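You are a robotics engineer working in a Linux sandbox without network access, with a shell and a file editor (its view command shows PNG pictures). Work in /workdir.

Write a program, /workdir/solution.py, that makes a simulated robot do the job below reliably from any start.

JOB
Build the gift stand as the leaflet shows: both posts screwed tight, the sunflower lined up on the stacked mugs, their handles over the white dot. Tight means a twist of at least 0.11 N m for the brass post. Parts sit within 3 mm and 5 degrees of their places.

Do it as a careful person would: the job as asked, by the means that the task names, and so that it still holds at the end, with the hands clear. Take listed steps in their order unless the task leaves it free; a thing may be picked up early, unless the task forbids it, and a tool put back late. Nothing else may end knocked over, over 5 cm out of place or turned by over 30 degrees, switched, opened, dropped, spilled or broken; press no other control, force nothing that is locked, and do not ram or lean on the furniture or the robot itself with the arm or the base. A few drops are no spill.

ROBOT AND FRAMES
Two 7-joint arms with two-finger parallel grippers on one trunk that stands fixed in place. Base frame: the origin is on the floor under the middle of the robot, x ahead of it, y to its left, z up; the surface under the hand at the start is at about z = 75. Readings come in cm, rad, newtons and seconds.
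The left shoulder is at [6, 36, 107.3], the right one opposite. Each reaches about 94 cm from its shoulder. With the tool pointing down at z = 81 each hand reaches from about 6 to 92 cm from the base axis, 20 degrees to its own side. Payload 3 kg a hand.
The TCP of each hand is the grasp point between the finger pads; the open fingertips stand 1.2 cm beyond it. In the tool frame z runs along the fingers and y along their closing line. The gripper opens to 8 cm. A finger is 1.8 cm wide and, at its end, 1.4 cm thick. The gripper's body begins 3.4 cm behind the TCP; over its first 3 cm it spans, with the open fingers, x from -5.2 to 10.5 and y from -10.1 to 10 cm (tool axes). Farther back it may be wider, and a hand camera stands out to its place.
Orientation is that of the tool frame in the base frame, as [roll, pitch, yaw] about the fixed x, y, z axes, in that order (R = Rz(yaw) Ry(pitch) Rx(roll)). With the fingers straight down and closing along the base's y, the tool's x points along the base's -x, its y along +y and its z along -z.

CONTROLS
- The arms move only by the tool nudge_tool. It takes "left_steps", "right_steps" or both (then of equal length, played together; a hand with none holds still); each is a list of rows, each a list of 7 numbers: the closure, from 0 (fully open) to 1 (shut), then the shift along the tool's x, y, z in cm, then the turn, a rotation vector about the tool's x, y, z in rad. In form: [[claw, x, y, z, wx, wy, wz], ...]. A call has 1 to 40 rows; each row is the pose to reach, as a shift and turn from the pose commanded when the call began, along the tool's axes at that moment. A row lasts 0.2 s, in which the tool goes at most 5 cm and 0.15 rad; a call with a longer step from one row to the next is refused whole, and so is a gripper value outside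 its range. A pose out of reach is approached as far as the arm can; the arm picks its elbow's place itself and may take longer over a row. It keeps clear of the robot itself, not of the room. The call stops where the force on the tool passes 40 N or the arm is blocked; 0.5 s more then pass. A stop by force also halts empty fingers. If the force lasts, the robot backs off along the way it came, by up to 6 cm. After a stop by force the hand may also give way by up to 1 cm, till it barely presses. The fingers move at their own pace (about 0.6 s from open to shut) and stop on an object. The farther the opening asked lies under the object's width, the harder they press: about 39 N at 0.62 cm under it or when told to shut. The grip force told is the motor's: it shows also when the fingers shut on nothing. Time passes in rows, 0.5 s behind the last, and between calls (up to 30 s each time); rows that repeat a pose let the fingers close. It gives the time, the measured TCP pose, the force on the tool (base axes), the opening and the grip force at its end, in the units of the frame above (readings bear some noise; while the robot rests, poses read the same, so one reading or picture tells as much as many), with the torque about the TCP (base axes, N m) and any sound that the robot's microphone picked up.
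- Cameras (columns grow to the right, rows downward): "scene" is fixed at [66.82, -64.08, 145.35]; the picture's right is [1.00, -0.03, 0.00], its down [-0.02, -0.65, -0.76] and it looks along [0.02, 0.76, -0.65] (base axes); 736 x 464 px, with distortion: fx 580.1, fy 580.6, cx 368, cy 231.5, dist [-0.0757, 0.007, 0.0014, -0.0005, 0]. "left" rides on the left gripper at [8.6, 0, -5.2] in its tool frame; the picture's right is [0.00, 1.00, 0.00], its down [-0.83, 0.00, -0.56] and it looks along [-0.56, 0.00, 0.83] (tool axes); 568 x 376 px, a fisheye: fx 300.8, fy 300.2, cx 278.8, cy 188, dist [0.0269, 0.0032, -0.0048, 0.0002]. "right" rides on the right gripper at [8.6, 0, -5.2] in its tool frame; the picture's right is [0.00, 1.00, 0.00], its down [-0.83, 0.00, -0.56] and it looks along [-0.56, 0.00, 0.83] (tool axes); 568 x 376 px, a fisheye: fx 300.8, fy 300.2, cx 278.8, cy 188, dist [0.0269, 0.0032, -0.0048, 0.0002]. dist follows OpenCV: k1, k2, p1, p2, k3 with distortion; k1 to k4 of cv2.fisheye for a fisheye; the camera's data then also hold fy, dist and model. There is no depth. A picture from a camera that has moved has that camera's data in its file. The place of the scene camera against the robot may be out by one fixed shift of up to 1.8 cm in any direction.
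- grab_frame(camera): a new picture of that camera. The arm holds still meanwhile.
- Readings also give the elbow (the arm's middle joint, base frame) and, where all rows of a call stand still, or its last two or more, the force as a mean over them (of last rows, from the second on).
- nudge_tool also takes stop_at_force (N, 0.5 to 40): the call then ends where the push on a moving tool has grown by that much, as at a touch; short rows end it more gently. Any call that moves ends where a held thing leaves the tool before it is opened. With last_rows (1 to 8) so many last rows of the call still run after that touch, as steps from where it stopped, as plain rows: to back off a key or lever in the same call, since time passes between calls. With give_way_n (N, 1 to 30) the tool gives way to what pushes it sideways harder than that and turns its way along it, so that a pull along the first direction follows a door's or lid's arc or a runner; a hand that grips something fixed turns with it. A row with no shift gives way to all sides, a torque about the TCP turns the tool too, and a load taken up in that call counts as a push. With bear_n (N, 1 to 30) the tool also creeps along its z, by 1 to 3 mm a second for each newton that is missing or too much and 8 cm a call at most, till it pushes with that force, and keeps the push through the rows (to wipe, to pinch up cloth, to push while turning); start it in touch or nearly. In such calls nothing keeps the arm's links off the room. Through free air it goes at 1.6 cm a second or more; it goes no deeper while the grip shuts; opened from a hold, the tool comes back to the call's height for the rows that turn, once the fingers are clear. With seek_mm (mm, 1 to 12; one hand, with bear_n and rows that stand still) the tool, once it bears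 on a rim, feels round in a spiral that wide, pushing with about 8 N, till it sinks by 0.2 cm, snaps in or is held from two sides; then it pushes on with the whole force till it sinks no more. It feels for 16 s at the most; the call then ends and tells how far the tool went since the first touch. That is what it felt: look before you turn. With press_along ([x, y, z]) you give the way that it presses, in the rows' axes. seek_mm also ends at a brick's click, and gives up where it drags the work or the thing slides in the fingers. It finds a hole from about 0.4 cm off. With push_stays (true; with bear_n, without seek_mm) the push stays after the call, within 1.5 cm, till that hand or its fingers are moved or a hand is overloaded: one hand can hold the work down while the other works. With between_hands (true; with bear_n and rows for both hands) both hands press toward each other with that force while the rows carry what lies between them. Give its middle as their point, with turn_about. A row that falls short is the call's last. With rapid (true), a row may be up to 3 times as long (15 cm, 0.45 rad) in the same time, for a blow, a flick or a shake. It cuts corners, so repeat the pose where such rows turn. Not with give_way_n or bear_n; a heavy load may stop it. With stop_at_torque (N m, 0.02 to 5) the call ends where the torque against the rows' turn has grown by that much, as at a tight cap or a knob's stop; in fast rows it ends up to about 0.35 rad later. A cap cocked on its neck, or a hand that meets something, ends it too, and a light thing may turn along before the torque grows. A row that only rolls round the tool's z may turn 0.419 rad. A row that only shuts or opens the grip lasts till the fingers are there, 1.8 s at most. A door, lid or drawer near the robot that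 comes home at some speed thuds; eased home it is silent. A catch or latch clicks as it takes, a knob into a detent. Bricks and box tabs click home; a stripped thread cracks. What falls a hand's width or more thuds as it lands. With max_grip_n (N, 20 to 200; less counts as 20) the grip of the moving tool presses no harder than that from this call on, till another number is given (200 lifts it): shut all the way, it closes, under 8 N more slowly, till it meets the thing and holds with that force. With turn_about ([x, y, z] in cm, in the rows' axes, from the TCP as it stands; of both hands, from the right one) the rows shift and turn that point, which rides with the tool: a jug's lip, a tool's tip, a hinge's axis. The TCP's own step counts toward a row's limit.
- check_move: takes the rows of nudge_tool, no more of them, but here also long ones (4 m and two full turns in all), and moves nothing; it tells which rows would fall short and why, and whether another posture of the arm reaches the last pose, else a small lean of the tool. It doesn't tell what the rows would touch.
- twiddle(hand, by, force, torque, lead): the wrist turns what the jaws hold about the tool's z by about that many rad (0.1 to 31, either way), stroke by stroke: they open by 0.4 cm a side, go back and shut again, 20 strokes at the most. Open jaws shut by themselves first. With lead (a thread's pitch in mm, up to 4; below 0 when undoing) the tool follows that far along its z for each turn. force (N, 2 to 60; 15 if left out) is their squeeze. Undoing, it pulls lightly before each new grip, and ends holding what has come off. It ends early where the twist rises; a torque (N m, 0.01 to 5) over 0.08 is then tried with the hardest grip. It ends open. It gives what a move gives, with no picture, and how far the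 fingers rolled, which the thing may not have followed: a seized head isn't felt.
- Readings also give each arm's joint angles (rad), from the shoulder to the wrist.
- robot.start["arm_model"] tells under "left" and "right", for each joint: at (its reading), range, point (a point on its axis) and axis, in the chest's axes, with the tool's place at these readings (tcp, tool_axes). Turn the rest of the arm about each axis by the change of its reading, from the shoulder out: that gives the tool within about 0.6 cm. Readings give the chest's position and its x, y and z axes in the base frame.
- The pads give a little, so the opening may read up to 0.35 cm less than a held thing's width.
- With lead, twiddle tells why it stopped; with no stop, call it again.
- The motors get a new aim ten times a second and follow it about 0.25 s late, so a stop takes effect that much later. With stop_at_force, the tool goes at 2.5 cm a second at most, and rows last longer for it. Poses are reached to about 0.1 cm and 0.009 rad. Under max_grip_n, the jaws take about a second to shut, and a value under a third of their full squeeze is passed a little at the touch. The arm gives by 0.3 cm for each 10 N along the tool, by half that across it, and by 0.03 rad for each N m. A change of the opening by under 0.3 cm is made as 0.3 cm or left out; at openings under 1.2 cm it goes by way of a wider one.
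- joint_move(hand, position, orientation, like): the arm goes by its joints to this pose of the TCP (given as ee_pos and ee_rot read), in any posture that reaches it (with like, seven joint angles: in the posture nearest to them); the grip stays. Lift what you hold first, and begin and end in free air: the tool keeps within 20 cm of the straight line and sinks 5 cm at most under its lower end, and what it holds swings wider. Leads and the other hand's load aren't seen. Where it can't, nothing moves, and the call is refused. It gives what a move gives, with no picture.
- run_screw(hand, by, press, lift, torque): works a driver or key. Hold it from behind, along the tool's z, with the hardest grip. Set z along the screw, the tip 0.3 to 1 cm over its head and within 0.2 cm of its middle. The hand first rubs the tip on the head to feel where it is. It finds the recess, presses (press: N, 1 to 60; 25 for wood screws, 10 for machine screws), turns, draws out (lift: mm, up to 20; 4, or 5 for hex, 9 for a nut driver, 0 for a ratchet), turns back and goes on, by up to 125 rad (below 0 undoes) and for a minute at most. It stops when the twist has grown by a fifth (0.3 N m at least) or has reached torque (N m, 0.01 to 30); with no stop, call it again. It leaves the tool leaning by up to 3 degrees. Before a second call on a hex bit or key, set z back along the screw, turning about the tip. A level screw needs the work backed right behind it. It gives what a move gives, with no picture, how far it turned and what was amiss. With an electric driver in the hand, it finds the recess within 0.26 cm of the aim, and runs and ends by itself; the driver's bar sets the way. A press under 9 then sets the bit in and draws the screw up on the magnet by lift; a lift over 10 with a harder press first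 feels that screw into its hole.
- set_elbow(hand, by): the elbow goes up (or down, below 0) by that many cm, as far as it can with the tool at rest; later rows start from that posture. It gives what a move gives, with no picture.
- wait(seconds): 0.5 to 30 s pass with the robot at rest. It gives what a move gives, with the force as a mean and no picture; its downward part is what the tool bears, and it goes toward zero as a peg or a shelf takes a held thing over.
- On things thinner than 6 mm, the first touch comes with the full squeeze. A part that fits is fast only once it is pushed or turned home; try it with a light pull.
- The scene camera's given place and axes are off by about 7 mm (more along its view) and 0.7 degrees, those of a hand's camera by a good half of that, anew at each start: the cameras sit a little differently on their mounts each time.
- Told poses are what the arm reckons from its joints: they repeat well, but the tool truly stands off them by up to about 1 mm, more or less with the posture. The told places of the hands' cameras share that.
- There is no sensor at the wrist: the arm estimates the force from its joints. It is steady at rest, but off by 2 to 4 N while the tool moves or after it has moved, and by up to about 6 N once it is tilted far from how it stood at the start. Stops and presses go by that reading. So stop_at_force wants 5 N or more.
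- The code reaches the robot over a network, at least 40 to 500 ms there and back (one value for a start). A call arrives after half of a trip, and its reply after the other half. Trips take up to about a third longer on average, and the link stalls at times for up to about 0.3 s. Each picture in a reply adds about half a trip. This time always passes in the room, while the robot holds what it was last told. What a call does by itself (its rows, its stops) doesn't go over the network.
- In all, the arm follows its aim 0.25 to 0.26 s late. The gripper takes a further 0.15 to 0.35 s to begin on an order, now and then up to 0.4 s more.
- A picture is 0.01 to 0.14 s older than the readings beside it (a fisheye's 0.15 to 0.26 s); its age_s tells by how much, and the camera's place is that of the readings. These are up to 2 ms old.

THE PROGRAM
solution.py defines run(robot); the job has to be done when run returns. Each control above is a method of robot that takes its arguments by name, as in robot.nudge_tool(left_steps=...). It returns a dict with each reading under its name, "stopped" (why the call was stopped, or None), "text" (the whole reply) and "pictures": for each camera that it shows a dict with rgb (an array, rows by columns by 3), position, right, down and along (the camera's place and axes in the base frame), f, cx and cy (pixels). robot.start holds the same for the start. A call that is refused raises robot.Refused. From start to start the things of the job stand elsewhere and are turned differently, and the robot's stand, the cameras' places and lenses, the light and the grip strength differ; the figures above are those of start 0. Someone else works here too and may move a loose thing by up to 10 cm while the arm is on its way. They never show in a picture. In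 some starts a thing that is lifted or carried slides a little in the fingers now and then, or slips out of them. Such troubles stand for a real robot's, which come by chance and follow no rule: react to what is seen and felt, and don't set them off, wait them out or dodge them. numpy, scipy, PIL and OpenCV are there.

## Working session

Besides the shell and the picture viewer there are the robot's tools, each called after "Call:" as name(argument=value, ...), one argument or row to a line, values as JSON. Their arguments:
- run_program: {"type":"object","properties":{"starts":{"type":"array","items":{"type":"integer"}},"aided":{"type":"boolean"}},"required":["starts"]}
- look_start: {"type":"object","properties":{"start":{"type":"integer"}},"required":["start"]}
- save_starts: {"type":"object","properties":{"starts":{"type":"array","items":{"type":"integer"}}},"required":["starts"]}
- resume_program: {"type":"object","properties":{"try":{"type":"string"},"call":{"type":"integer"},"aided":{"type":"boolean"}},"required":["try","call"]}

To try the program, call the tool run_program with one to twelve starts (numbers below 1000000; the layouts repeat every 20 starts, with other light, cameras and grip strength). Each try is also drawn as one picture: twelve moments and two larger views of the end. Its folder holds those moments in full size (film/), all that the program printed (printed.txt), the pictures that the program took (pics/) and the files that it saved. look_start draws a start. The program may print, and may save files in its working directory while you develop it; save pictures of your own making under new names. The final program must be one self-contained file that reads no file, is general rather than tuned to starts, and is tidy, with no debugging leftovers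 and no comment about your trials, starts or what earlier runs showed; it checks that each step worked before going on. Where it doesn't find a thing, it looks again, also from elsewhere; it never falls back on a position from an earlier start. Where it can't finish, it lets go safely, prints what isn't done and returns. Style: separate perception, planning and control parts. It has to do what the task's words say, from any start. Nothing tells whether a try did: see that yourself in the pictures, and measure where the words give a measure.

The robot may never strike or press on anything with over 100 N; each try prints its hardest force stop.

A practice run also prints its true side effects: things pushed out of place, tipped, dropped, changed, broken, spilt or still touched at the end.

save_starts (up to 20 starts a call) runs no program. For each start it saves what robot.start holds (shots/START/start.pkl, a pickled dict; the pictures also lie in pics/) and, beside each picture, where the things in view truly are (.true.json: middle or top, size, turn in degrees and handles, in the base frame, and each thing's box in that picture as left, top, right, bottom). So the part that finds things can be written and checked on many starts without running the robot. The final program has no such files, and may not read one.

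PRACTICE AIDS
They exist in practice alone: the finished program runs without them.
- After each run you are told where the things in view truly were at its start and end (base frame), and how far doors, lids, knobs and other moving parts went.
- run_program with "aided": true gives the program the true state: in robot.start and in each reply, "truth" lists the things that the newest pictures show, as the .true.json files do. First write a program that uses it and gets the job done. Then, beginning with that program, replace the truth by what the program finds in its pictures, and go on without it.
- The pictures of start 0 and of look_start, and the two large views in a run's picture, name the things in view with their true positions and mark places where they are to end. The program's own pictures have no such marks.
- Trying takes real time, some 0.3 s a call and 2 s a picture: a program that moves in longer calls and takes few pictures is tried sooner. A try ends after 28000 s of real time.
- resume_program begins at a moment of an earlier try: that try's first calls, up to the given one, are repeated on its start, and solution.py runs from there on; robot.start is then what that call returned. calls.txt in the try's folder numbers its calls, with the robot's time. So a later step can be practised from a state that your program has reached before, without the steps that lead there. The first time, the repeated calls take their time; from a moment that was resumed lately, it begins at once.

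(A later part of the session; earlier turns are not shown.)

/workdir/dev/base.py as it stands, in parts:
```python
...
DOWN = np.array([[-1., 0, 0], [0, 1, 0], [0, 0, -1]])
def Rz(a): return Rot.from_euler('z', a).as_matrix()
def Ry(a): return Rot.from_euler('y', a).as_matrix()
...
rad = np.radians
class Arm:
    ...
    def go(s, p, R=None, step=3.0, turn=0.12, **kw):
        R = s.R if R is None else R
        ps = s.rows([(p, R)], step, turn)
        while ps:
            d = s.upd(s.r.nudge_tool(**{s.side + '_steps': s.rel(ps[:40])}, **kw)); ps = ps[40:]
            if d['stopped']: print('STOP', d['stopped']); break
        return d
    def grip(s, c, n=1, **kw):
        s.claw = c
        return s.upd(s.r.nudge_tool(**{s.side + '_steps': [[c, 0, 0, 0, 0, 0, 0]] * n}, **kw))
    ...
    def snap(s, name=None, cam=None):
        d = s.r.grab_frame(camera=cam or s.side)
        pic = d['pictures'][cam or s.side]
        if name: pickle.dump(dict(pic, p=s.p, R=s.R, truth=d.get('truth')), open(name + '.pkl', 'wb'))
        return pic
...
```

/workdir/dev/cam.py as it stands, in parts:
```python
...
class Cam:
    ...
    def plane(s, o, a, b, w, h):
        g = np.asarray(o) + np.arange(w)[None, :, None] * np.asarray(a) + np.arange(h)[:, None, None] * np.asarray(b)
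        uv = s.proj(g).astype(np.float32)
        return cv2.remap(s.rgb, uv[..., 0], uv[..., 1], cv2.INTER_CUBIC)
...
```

View /workdir/v/a.png

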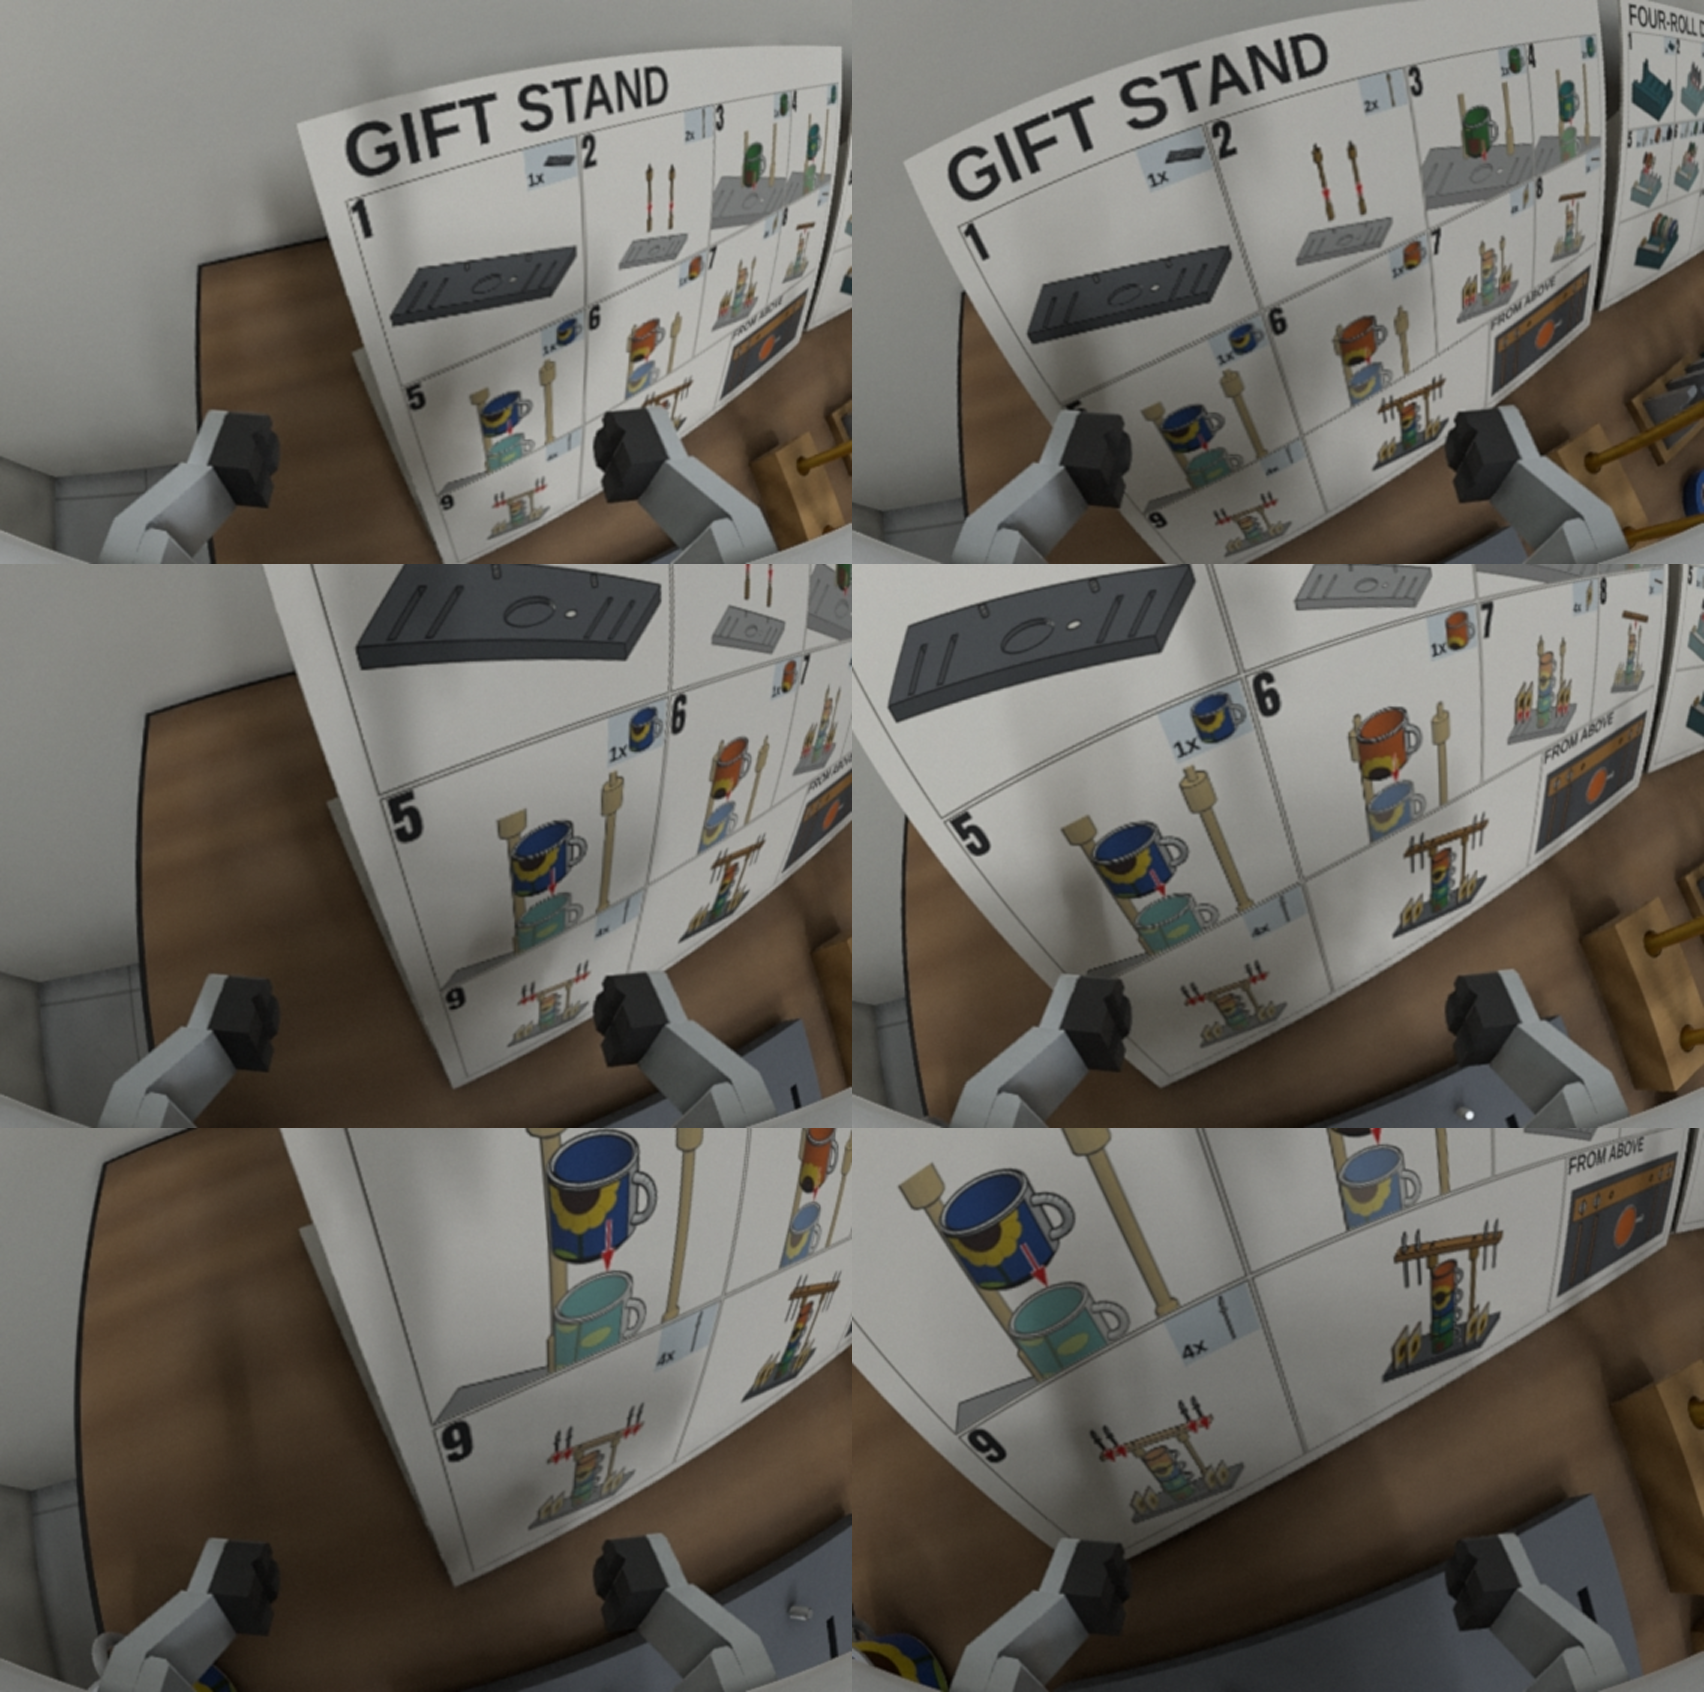

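```bash
cd /workdir; cat > dev/e1.py <<'E'
def ori(yaw, pitch, roll=0): return Rz(rad(yaw)) @ Ry(-rad(pitch)) @ DOWN @ Rz(rad(roll))
def run(robot):
    L, R = Arm(robot, 'left'), Arm(robot, 'right')
    R.go([50, -40, 112], DOWN)
    L.go([70, 25, 115], ori(0, 30))
    L.go(L.p, ori(0, 30, 90)); L.go(L.p, ori(0, 30, 180))
    k = 0
    L.go([85, 20, 95], ori(-10, 50, 180))
    for p, yaw, pitch, roll in (([93, 22, 82], -8, 48, 180), ([91.5, 13, 82], -15, 48, 180), ([91, 9, 83], -18, 48, 180), ([93, 9, 90], -18, 56, 180), ([93.5, 8, 96], -18, 64, 180)):
        d = L.go(p, ori(yaw, pitch, roll)); print(L.p); L.snap(f'leaf{k}'); k += 1
    L.go([80, 20, 100], ori(-15, 45, 180))
    L.go([60, 45, 110], ori(0, 30, 180))
    R.go([70, -25, 115], ori(0, 30))
    R.go(R.p, ori(0, 30, 90)); d = R.go(R.p, ori(0, 30, 180))
    R.go([85, -12, 110], ori(15, 60, 180))
    for p, yaw, pitch in (([95, -8, 103], 18, 58), ([94, -4, 103], 18, 50), ([93, 2, 103], 22, 64)):
        d = R.go(p, ori(yaw, pitch, 180)); print(R.p); R.snap(f'leaf{k}'); k += 1
E
cat dev/base.py dev/e1.py > solution.py
```

```text
(no output)
```

Call:
run_program(
  starts=[7],
  aided=true,
)

```text
start 7: the program ran to its end; ended at 49 s after 27 calls; force stops 0; side effects: none; picture: runs/005_start7/film.png
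truly, at the start (base frame, cm): green stacking mug middle [82.2, 33.3, 77.5], turned 89.0 degrees; teal stacking mug middle [62.9, 22.2, 77.5], turned -122.0 degrees; blue stacking mug middle [91.7, 33.7, 77.5], turned 157.0 degrees; orange stacking mug middle [67.2, 33.5, 77.5], turned -161.0 degrees; bamboo bar middle [71.5, 15.5, 76.8], turned -91.0 degrees; sunflower coaster middle [63.2, 10.9, 78.9], turned 90.0 degrees; mocha spoon middle [64.9, -7.0, 80.6], turned -90.0 degrees; sunflower coaster middle [63.2, 7.6, 78.9], turned 90.0 degrees; mocha spoon middle [68.2, -7.0, 80.6], turned -90.0 degrees; sunflower coaster middle [63.2, 4.3, 78.9], turned 90.0 degrees; mocha spoon middle [71.5, -7.0, 80.6], turned -90.0 degrees; sunflower coaster middle [63.2, 1.0, 78.9], turned 90.0 degrees; mocha spoon middle [74.8, -7.0, 80.6], turned -90.0 degrees; brass post middle [81.8, -7.0, 85.7], turned -90.0 degrees; brass post middle [88.6, -7.0, 85.7], turned -90.0 degrees; cream tape roll middle [64.2, -20.7, 75.9], turned -90.0 degrees
truly, at the end (base frame, cm): green stacking mug middle [82.2, 33.3, 77.5], turned 89.0 degrees; teal stacking mug middle [62.9, 22.2, 77.5], turned -122.0 degrees; blue stacking mug middle [91.7, 33.7, 77.5], turned 157.0 degrees; orange stacking mug middle [67.2, 33.5, 77.5], turned -161.0 degrees; bamboo bar middle [71.5, 15.5, 76.8], turned -91.0 degrees; sunflower coaster middle [63.2, 10.9, 78.9], turned 90.0 degrees; mocha spoon middle [64.9, -7.0, 80.6], turned -90.0 degrees; sunflower coaster middle [63.2, 7.6, 78.9], turned 90.0 degrees; mocha spoon middle [68.2, -7.0, 80.6], turned -90.0 degrees; sunflower coaster middle [63.2, 4.3, 78.9], turned 90.0 degrees; mocha spoon middle [71.5, -7.0, 80.6], turned -90.0 degrees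; sunflower coaster middle [63.2, 1.0, 78.9], turned 90.0 degrees; mocha spoon middle [74.8, -7.0, 80.6], turned -90.0 degrees; brass post middle [81.8, -7.0, 85.7], turned -90.0 degrees; brass post middle [88.6, -7.0, 85.7], turned -90.0 degrees; orange tape roll middle [71.0, -26.5, 75.9], turned -90.0 degrees
[92.97 22.05 82.  ]
[91.57 12.95 82.02]
[90.99  8.96 83.02]
[92.99  9.12 90.01]
[93.54  8.03 95.94]
[ 71.38 -23.86 114.24]
[ 71.56 -23.74 114.15]
[ 71.68 -23.49 114.01]
```

```bash
cd /workdir; cat > /tmp/t.py <<'E'
import sys; sys.path.insert(0,'dev')
from cam import *; import pickle
bl = np.array([97.4, 29.3, 75.2]); up = np.array([17., 0, 24.5]); up/=np.linalg.norm(up); ac = np.array([0, -1., 0])
def crop(k,u0,v0,w,h,run='005_start7',s=70):
    c=Cam(pickle.load(open(f'runs/{run}/leaf{k}.pkl','rb')))
    im=c.plane(bl+u0*ac+v0*up,ac/s,-up/s,w*s,h*s)[:,:,::-1]
    return np.clip(im*1.5,0,255).astype(np.uint8)
cv2.imwrite('v/a.png',np.vstack([np.hstack([crop(0,2,9,11,9),crop(2,16,9,11,9)]),np.hstack([crop(3,20,18,11,9),crop(3,29,18,11,9)])]))
E
python3 /tmp/t.py
sed -i 's/R.go(R.p, ori(0, 30, 90)); d/R.go(R.p, ori(0, 30, -90)); d/; s/^    for p, yaw, pitch, roll in .*/    for p, yaw, pitch, roll in ():/' dev/e1.py; cat dev/base.py dev/e1.py > solution.py
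```

```text
(no output)
```

View /workdir/v/a.png

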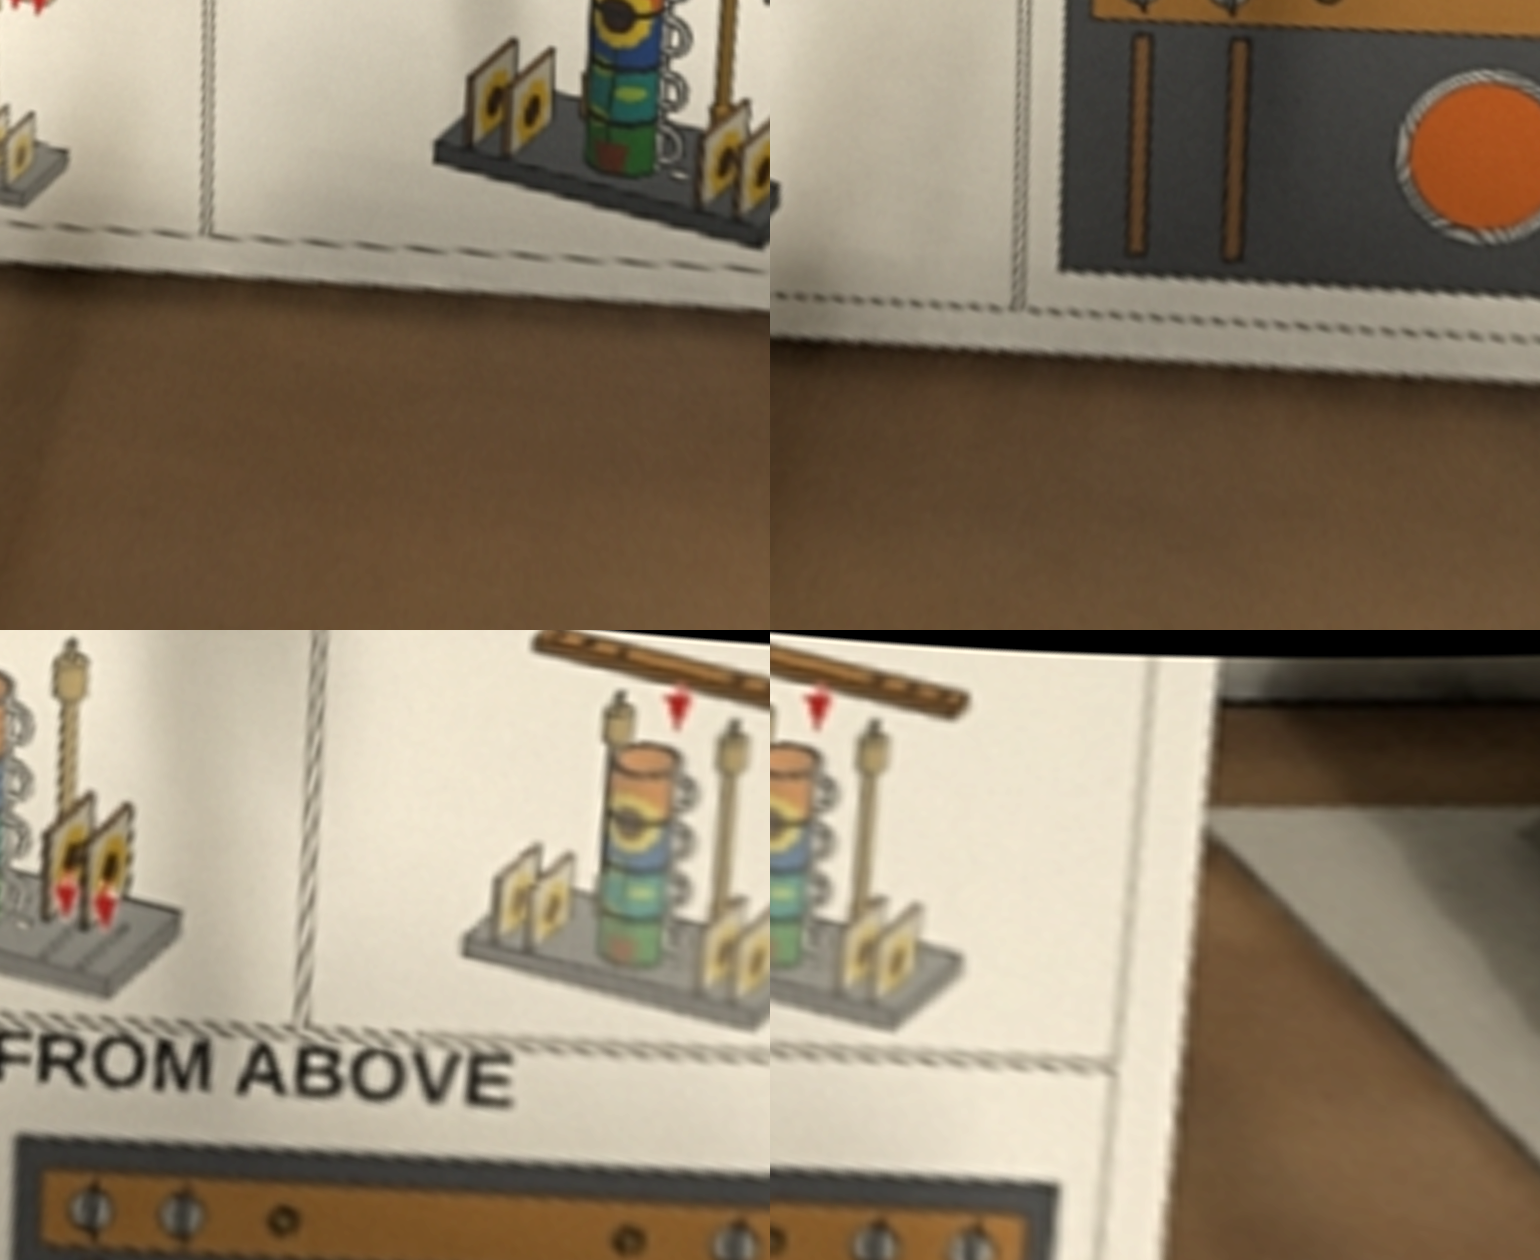

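```bash
cd /workdir; cat > /tmp/t.py <<'E'
import sys; sys.path.insert(0,'dev')
from cam import *; import pickle
bl = np.array([97.4, 29.3, 75.2]); up = np.array([17., 0, 24.5]); up/=np.linalg.norm(up); ac = np.array([0, -1., 0])
def crop(k,u0,v0,w,h,run='005_start7',s=70):
    c=Cam(pickle.load(open(f'runs/{run}/leaf{k}.pkl','rb')))
    im=c.plane(bl+u0*ac+v0*up,ac/s,-up/s,w*s,h*s)[:,:,::-1]
    return np.clip(im*1.5,0,255).astype(np.uint8)
cv2.imwrite('v/a.png',np.vstack([np.hstack([crop(0,-4,14,11,9),crop(1,6,14,11,9)]),np.hstack([crop(2,20,13,13,9),crop(3,16,21,9,9)])]))
E
python3 /tmp/t.py
```

```text
(no output)
```

View /workdir/v/a.png

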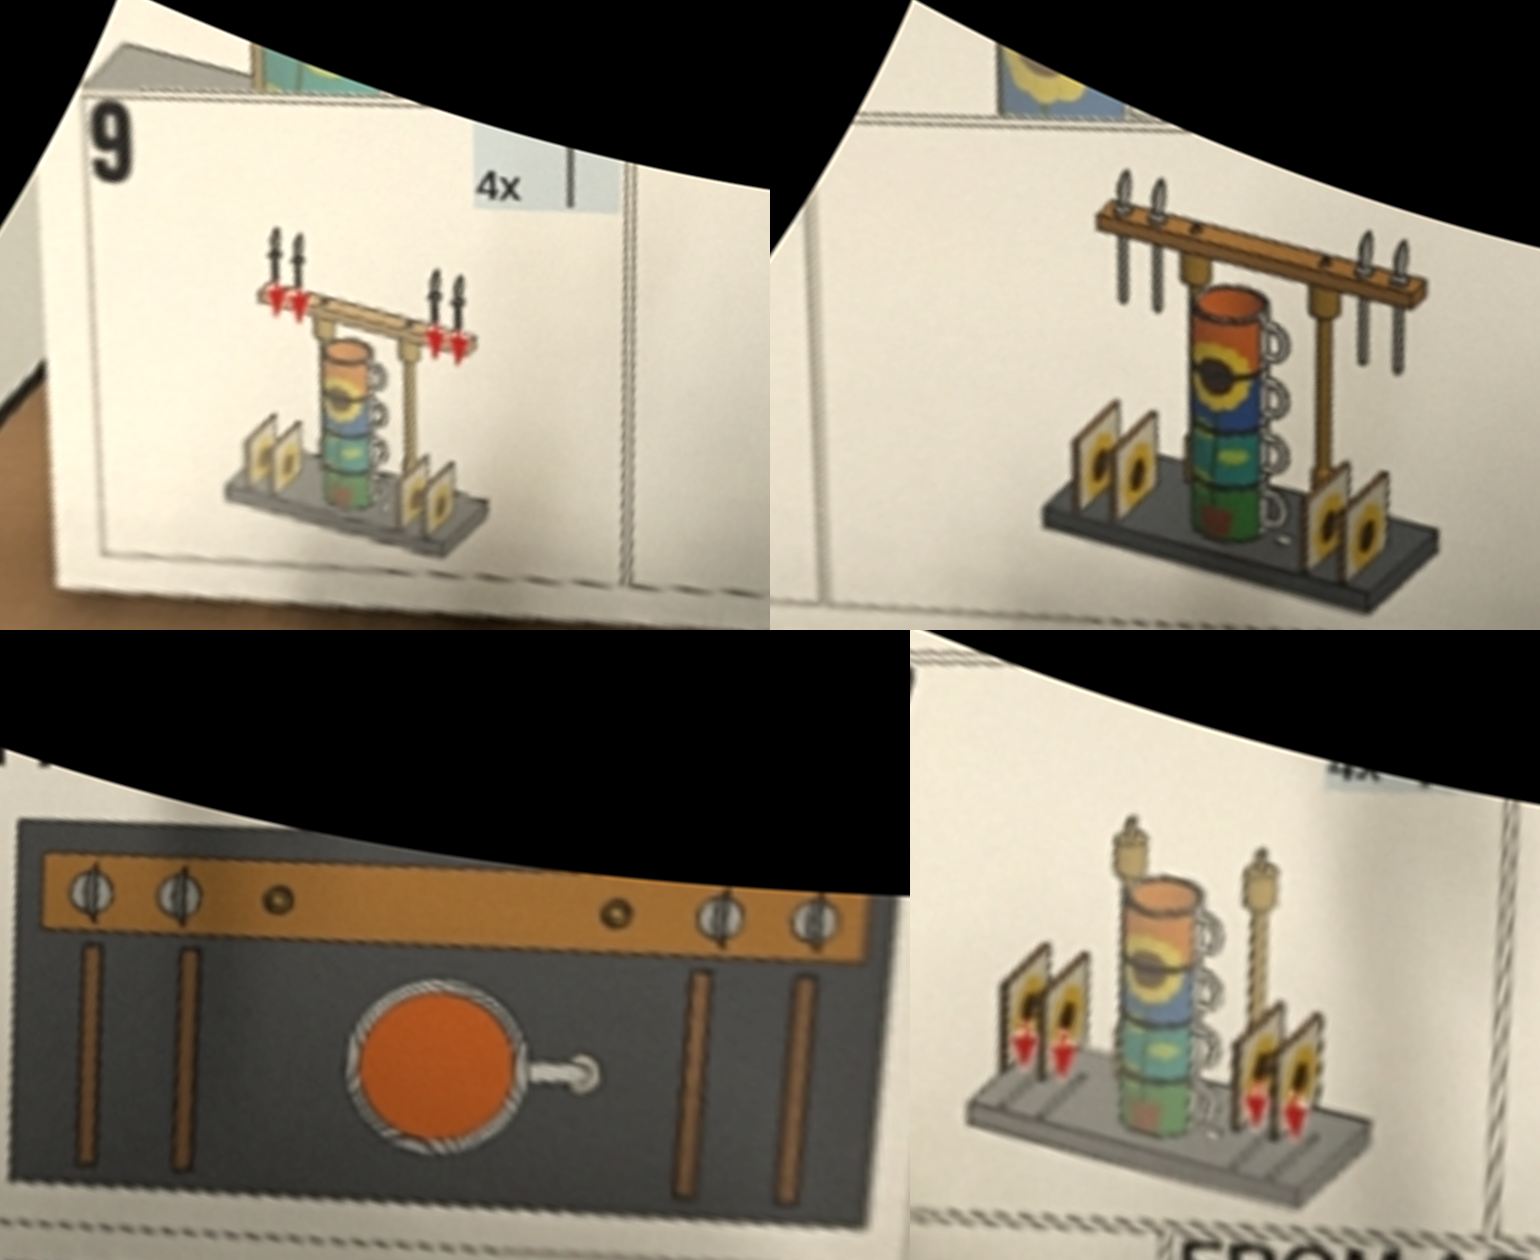

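```bash
cd /workdir
cat > dev/e1.py <<'E'
def ori(yaw, pitch, roll=0): return Rz(rad(yaw)) @ Ry(-rad(pitch)) @ DOWN @ Rz(rad(roll))
CAM = np.array([8.6, 0, -5.2])
def at(a, name, eye, yaw, pitch, roll):
    R = ori(yaw, pitch, roll); p = np.array(eye) - R @ CAM
    a.go(p, R); d = a.go(p, R); print(name, p.round(1), (a.p - p).round(2)); a.snap(name)
def run(robot):
    L, R = Arm(robot, 'left'), Arm(robot, 'right')
    R.go([50, -40, 112], DOWN)
    L.go([66, 10, 105], DOWN)
    at(L, 'l0', [66, 3.5, 97], 0, 0, 0)
    at(L, 'l1', [68, 3.5, 88], 0, 15, 0)
    L.go(L.p + [0, 0, 8])
    at(L, 'l2', [78, 17, 96], -15, 15, 70)
    at(L, 'l3', [82, 10, 100], -15, 30, 130)
    at(L, 'l4', [82, 3.5, 97], -10, 34, 180)
    at(L, 'l5', [83, 7, 90.5], -15, 40, 180)
    at(L, 'l6', [82, 1, 90.5], -15, 40, 180)
    L.go(L.p + [-3, 0, 6])
    at(L, 'l7', [72, 3.5, 98], -10, 34, 180)
    at(L, 'l8', [78, 24, 93], -10, 34, 180)
    at(L, 'l9', [88, 25, 93], -5, 45, 180)
    at(L, 'l10', [66, 16, 95], -10, 34, 180)
    L.go([60, 30, 110], ori(0, 30, 90))
    L.go([60, 30, 110], ori(0, 0, 0))
    at(L, 'l11', [62, 27, 84], 0, 30, 0)
    L.go(L.p + [0, 0, 12])
    at(L, 'l12', [64, 15, 93], -60, 10, 0)
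    at(L, 'l13', [70, 3, 90], -70, 30, 0)
    at(L, 'l14', [76, 2, 91], -60, 45, 0)
    L.go([60, 40, 110], ori(0, 0, 0))
    R.go([60, -30, 110], DOWN)
    at(R, 'r0', [68, -33, 87], 70, 35, 0)
    at(R, 'r1', [62, -30, 87], 40, 30, 0)
    R.go(R.p + [0, 0, 12])
    at(R, 'r2', [70, -26, 97], 30, 40, 0)
    R.go([65, -20, 110], ori(10, 30, -90))
    at(R, 'r3', [70, -17, 99], 10, 40, 180)
    at(R, 'r4', [64, -5, 96], 10, 40, 180)
    R.go(R.p + [0, 0, 15])
    at(R, 'r5', [85, -17, 110], 10, 40, 180)
    R.go([60, -20, 110], ori(0, 30, -90))
    R.go([60, -12, 110], DOWN)
    L.go([60, 16, 106], ori(-90, 56, 0)); L.snap('g0')
    R.go(R.p, ori(90, 0, 0)); L.snap('g1')
    R.go(R.p, ori(0, 0, 0));  R.go(R.p, ori(-90, 0, 0)); L.snap('g2')
    R.grip(1.0); L.snap('g3'); R.snap('g4')
E
cat dev/base.py dev/e1.py > solution.py
```

```text
(no output)
```

Call:
run_program(
  starts=[0],
  aided=true,
)

```text
start 0: the program ran to its end; ended at 117 s after 87 calls; force stops 0; side effects: none; picture: runs/006_start0/film.png
truly, at the start (base frame, cm): green stacking mug middle [78.1, 27.3, 77.5], turned 169.0 degrees; teal stacking mug middle [65.2, 9.7, 77.5], turned -80.0 degrees; blue stacking mug middle [89.7, 26.5, 77.5], turned 25.0 degrees; orange stacking mug middle [67.3, 23.1, 77.5], turned -113.0 degrees; bamboo bar middle [71.5, 3.5, 76.8], turned -90.0 degrees; sunflower coaster middle [63.2, 0.9, 78.9], turned 90.0 degrees; mocha spoon middle [64.9, -17.0, 80.6], turned -90.0 degrees; sunflower coaster middle [63.2, -2.4, 78.9], turned 90.0 degrees; mocha spoon middle [68.2, -17.0, 80.6], turned -90.0 degrees; sunflower coaster middle [63.2, -5.7, 78.9], turned 90.0 degrees; mocha spoon middle [71.5, -17.0, 80.6], turned -90.0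 degrees; sunflower coaster middle [63.2, -8.9, 78.9], turned -90.0 degrees; mocha spoon middle [74.8, -17.0, 80.6], turned -90.0 degrees; brass post middle [81.8, -17.0, 85.7], turned -90.0 degrees; brass post middle [88.6, -17.0, 85.7], turned -90.0 degrees; cream tape roll middle [64.2, -30.7, 75.9], turned -90.0 degrees
truly, at the end (base frame, cm): green stacking mug middle [78.1, 27.3, 77.5], turned 169.0 degrees; teal stacking mug middle [65.2, 9.7, 77.5], turned -80.0 degrees; blue stacking mug middle [89.7, 26.5, 77.5], turned 25.0 degrees; orange stacking mug middle [60.9, 23.9, 77.5], turned -112.0 degrees; bamboo bar middle [71.5, 3.5, 76.8], turned -90.0 degrees; sunflower coaster middle [63.2, 0.9, 78.9], turned 90.0 degrees; mocha spoon middle [64.9, -17.0, 80.6], turned -90.0 degrees; sunflower coaster middle [63.2, -2.4, 78.9], turned 90.0 degrees; mocha spoon middle [68.2, -17.0, 80.6], turned -90.0 degrees; sunflower coaster middle [63.2, -5.7, 78.9], turned 90.0 degrees; mocha spoon middle [71.5, -17.0, 80.6], turned -90.0 degrees; sunflower coaster middle [63.2, -8.9, 78.9], turned -90.0 degrees; mocha spoon middle [74.8, -17.0, 80.6], turned -90.0 degrees; brass post middle [81.8, -17.0, 85.7], turned -90.0 degrees; brass post middle [88.6, -17.0, 85.7], turned -90.0 degrees; cream tape roll middle [64.2, -30.7, 75.9], turned -90.0 degrees
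l0 [74.6  3.5 91.8] [0.06 0.07 0.  ]
l1 [77.7  3.5 85.2] [-0.08  0.03 -0.04]
l2 [80.   8.1 91.7] [ 0.03 -0.08  0.  ]
l3 [78.2  4.2 92.7] [-0.02 -0.03  0.03]
l4 [77.8  4.2 87.9] [ 0.01 -0.04  0.08]
l5 [79.9  7.8 81. ] [ 0.07  0.08 -0.05]
l6 [78.9  1.8 81. ] [-0.07  0.01 -0.01]
l7 [67.8  4.2 88.9] [-0.    0.01 -0.07]
l8 [73.8 24.7 83.9] [ 0.05 -0.04  0.01]
l9 [85.6 25.2 83.2] [ 0.08 -0.01 -0.01]
l10 [61.8 16.7 85.9] [-0.05  0.03 -0.06]
l11 [72.  27.  83.8] [-0.01 -0.04 -0.09]
l12 [68.7  6.9 89.4] [-0.05 -0.03 -0.  ]
l13 [73.4 -6.4 89.8] [ 0.04 -0.04  0.03]
l14 [80.9 -6.5 93.4] [0.02 0.08 0.05]
r0 [ 71.4 -23.6  87.7] [ 0.03 -0.05  0.01]
r1 [ 69.7 -23.5  86.8] [-0.02 -0.02  0.  ]
r2 [ 78.6 -21.   98.5] [-0.    0.12 -0.01]
r3 [ 66.8 -17.6  89.5] [-0.02  0.04 -0.08]
r4 [60.8 -5.6 86.5] [0.02 0.12 0.1 ]
r5 [ 81.8 -17.6 100.5] [ 0.02 -0.04 -0.1 ]
```

```bash
cd /workdir; cat > dev/mont.py <<'E'
import sys,pickle,cv2,numpy as np,glob
run=glob.glob('runs/%s*'%sys.argv[1])[0]; cols=int(sys.argv[2]); sc=float(sys.argv[3]); names=sys.argv[4:]
ims=[]
for n in names:
    try: im=pickle.load(open(f'{run}/{n}.pkl','rb'))['rgb'][:,:,::-1]
    except FileNotFoundError: im=cv2.imread(glob.glob(f'{run}/pics/{n}*.png')[0])
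    im=cv2.resize(im,(int(568*sc),int(376*sc)),interpolation=cv2.INTER_CUBIC)
    im=(255*(im/255.)**0.75).astype(np.uint8)
    cv2.putText(im,n,(5,20),0,0.7,(0,255,255),2); ims.append(im)
while len(ims)%cols: ims.append(ims[0]*0)
cv2.imwrite('v/a.png',np.vstack([np.hstack(ims[i:i+cols]) for i in range(0,len(ims),cols)]))
E
python3 dev/mont.py 006 3 1 l0 l1 l2 l3 l4 l5 l6 l7 l8 l9 l10 l11; cp v/a.png v/b.png;  python3 dev/mont.py 006 3 1 l12 l13 l14 r0 r1 r2 r3 r4 r5 g0 g1 g2
```

```text
(no output)
```

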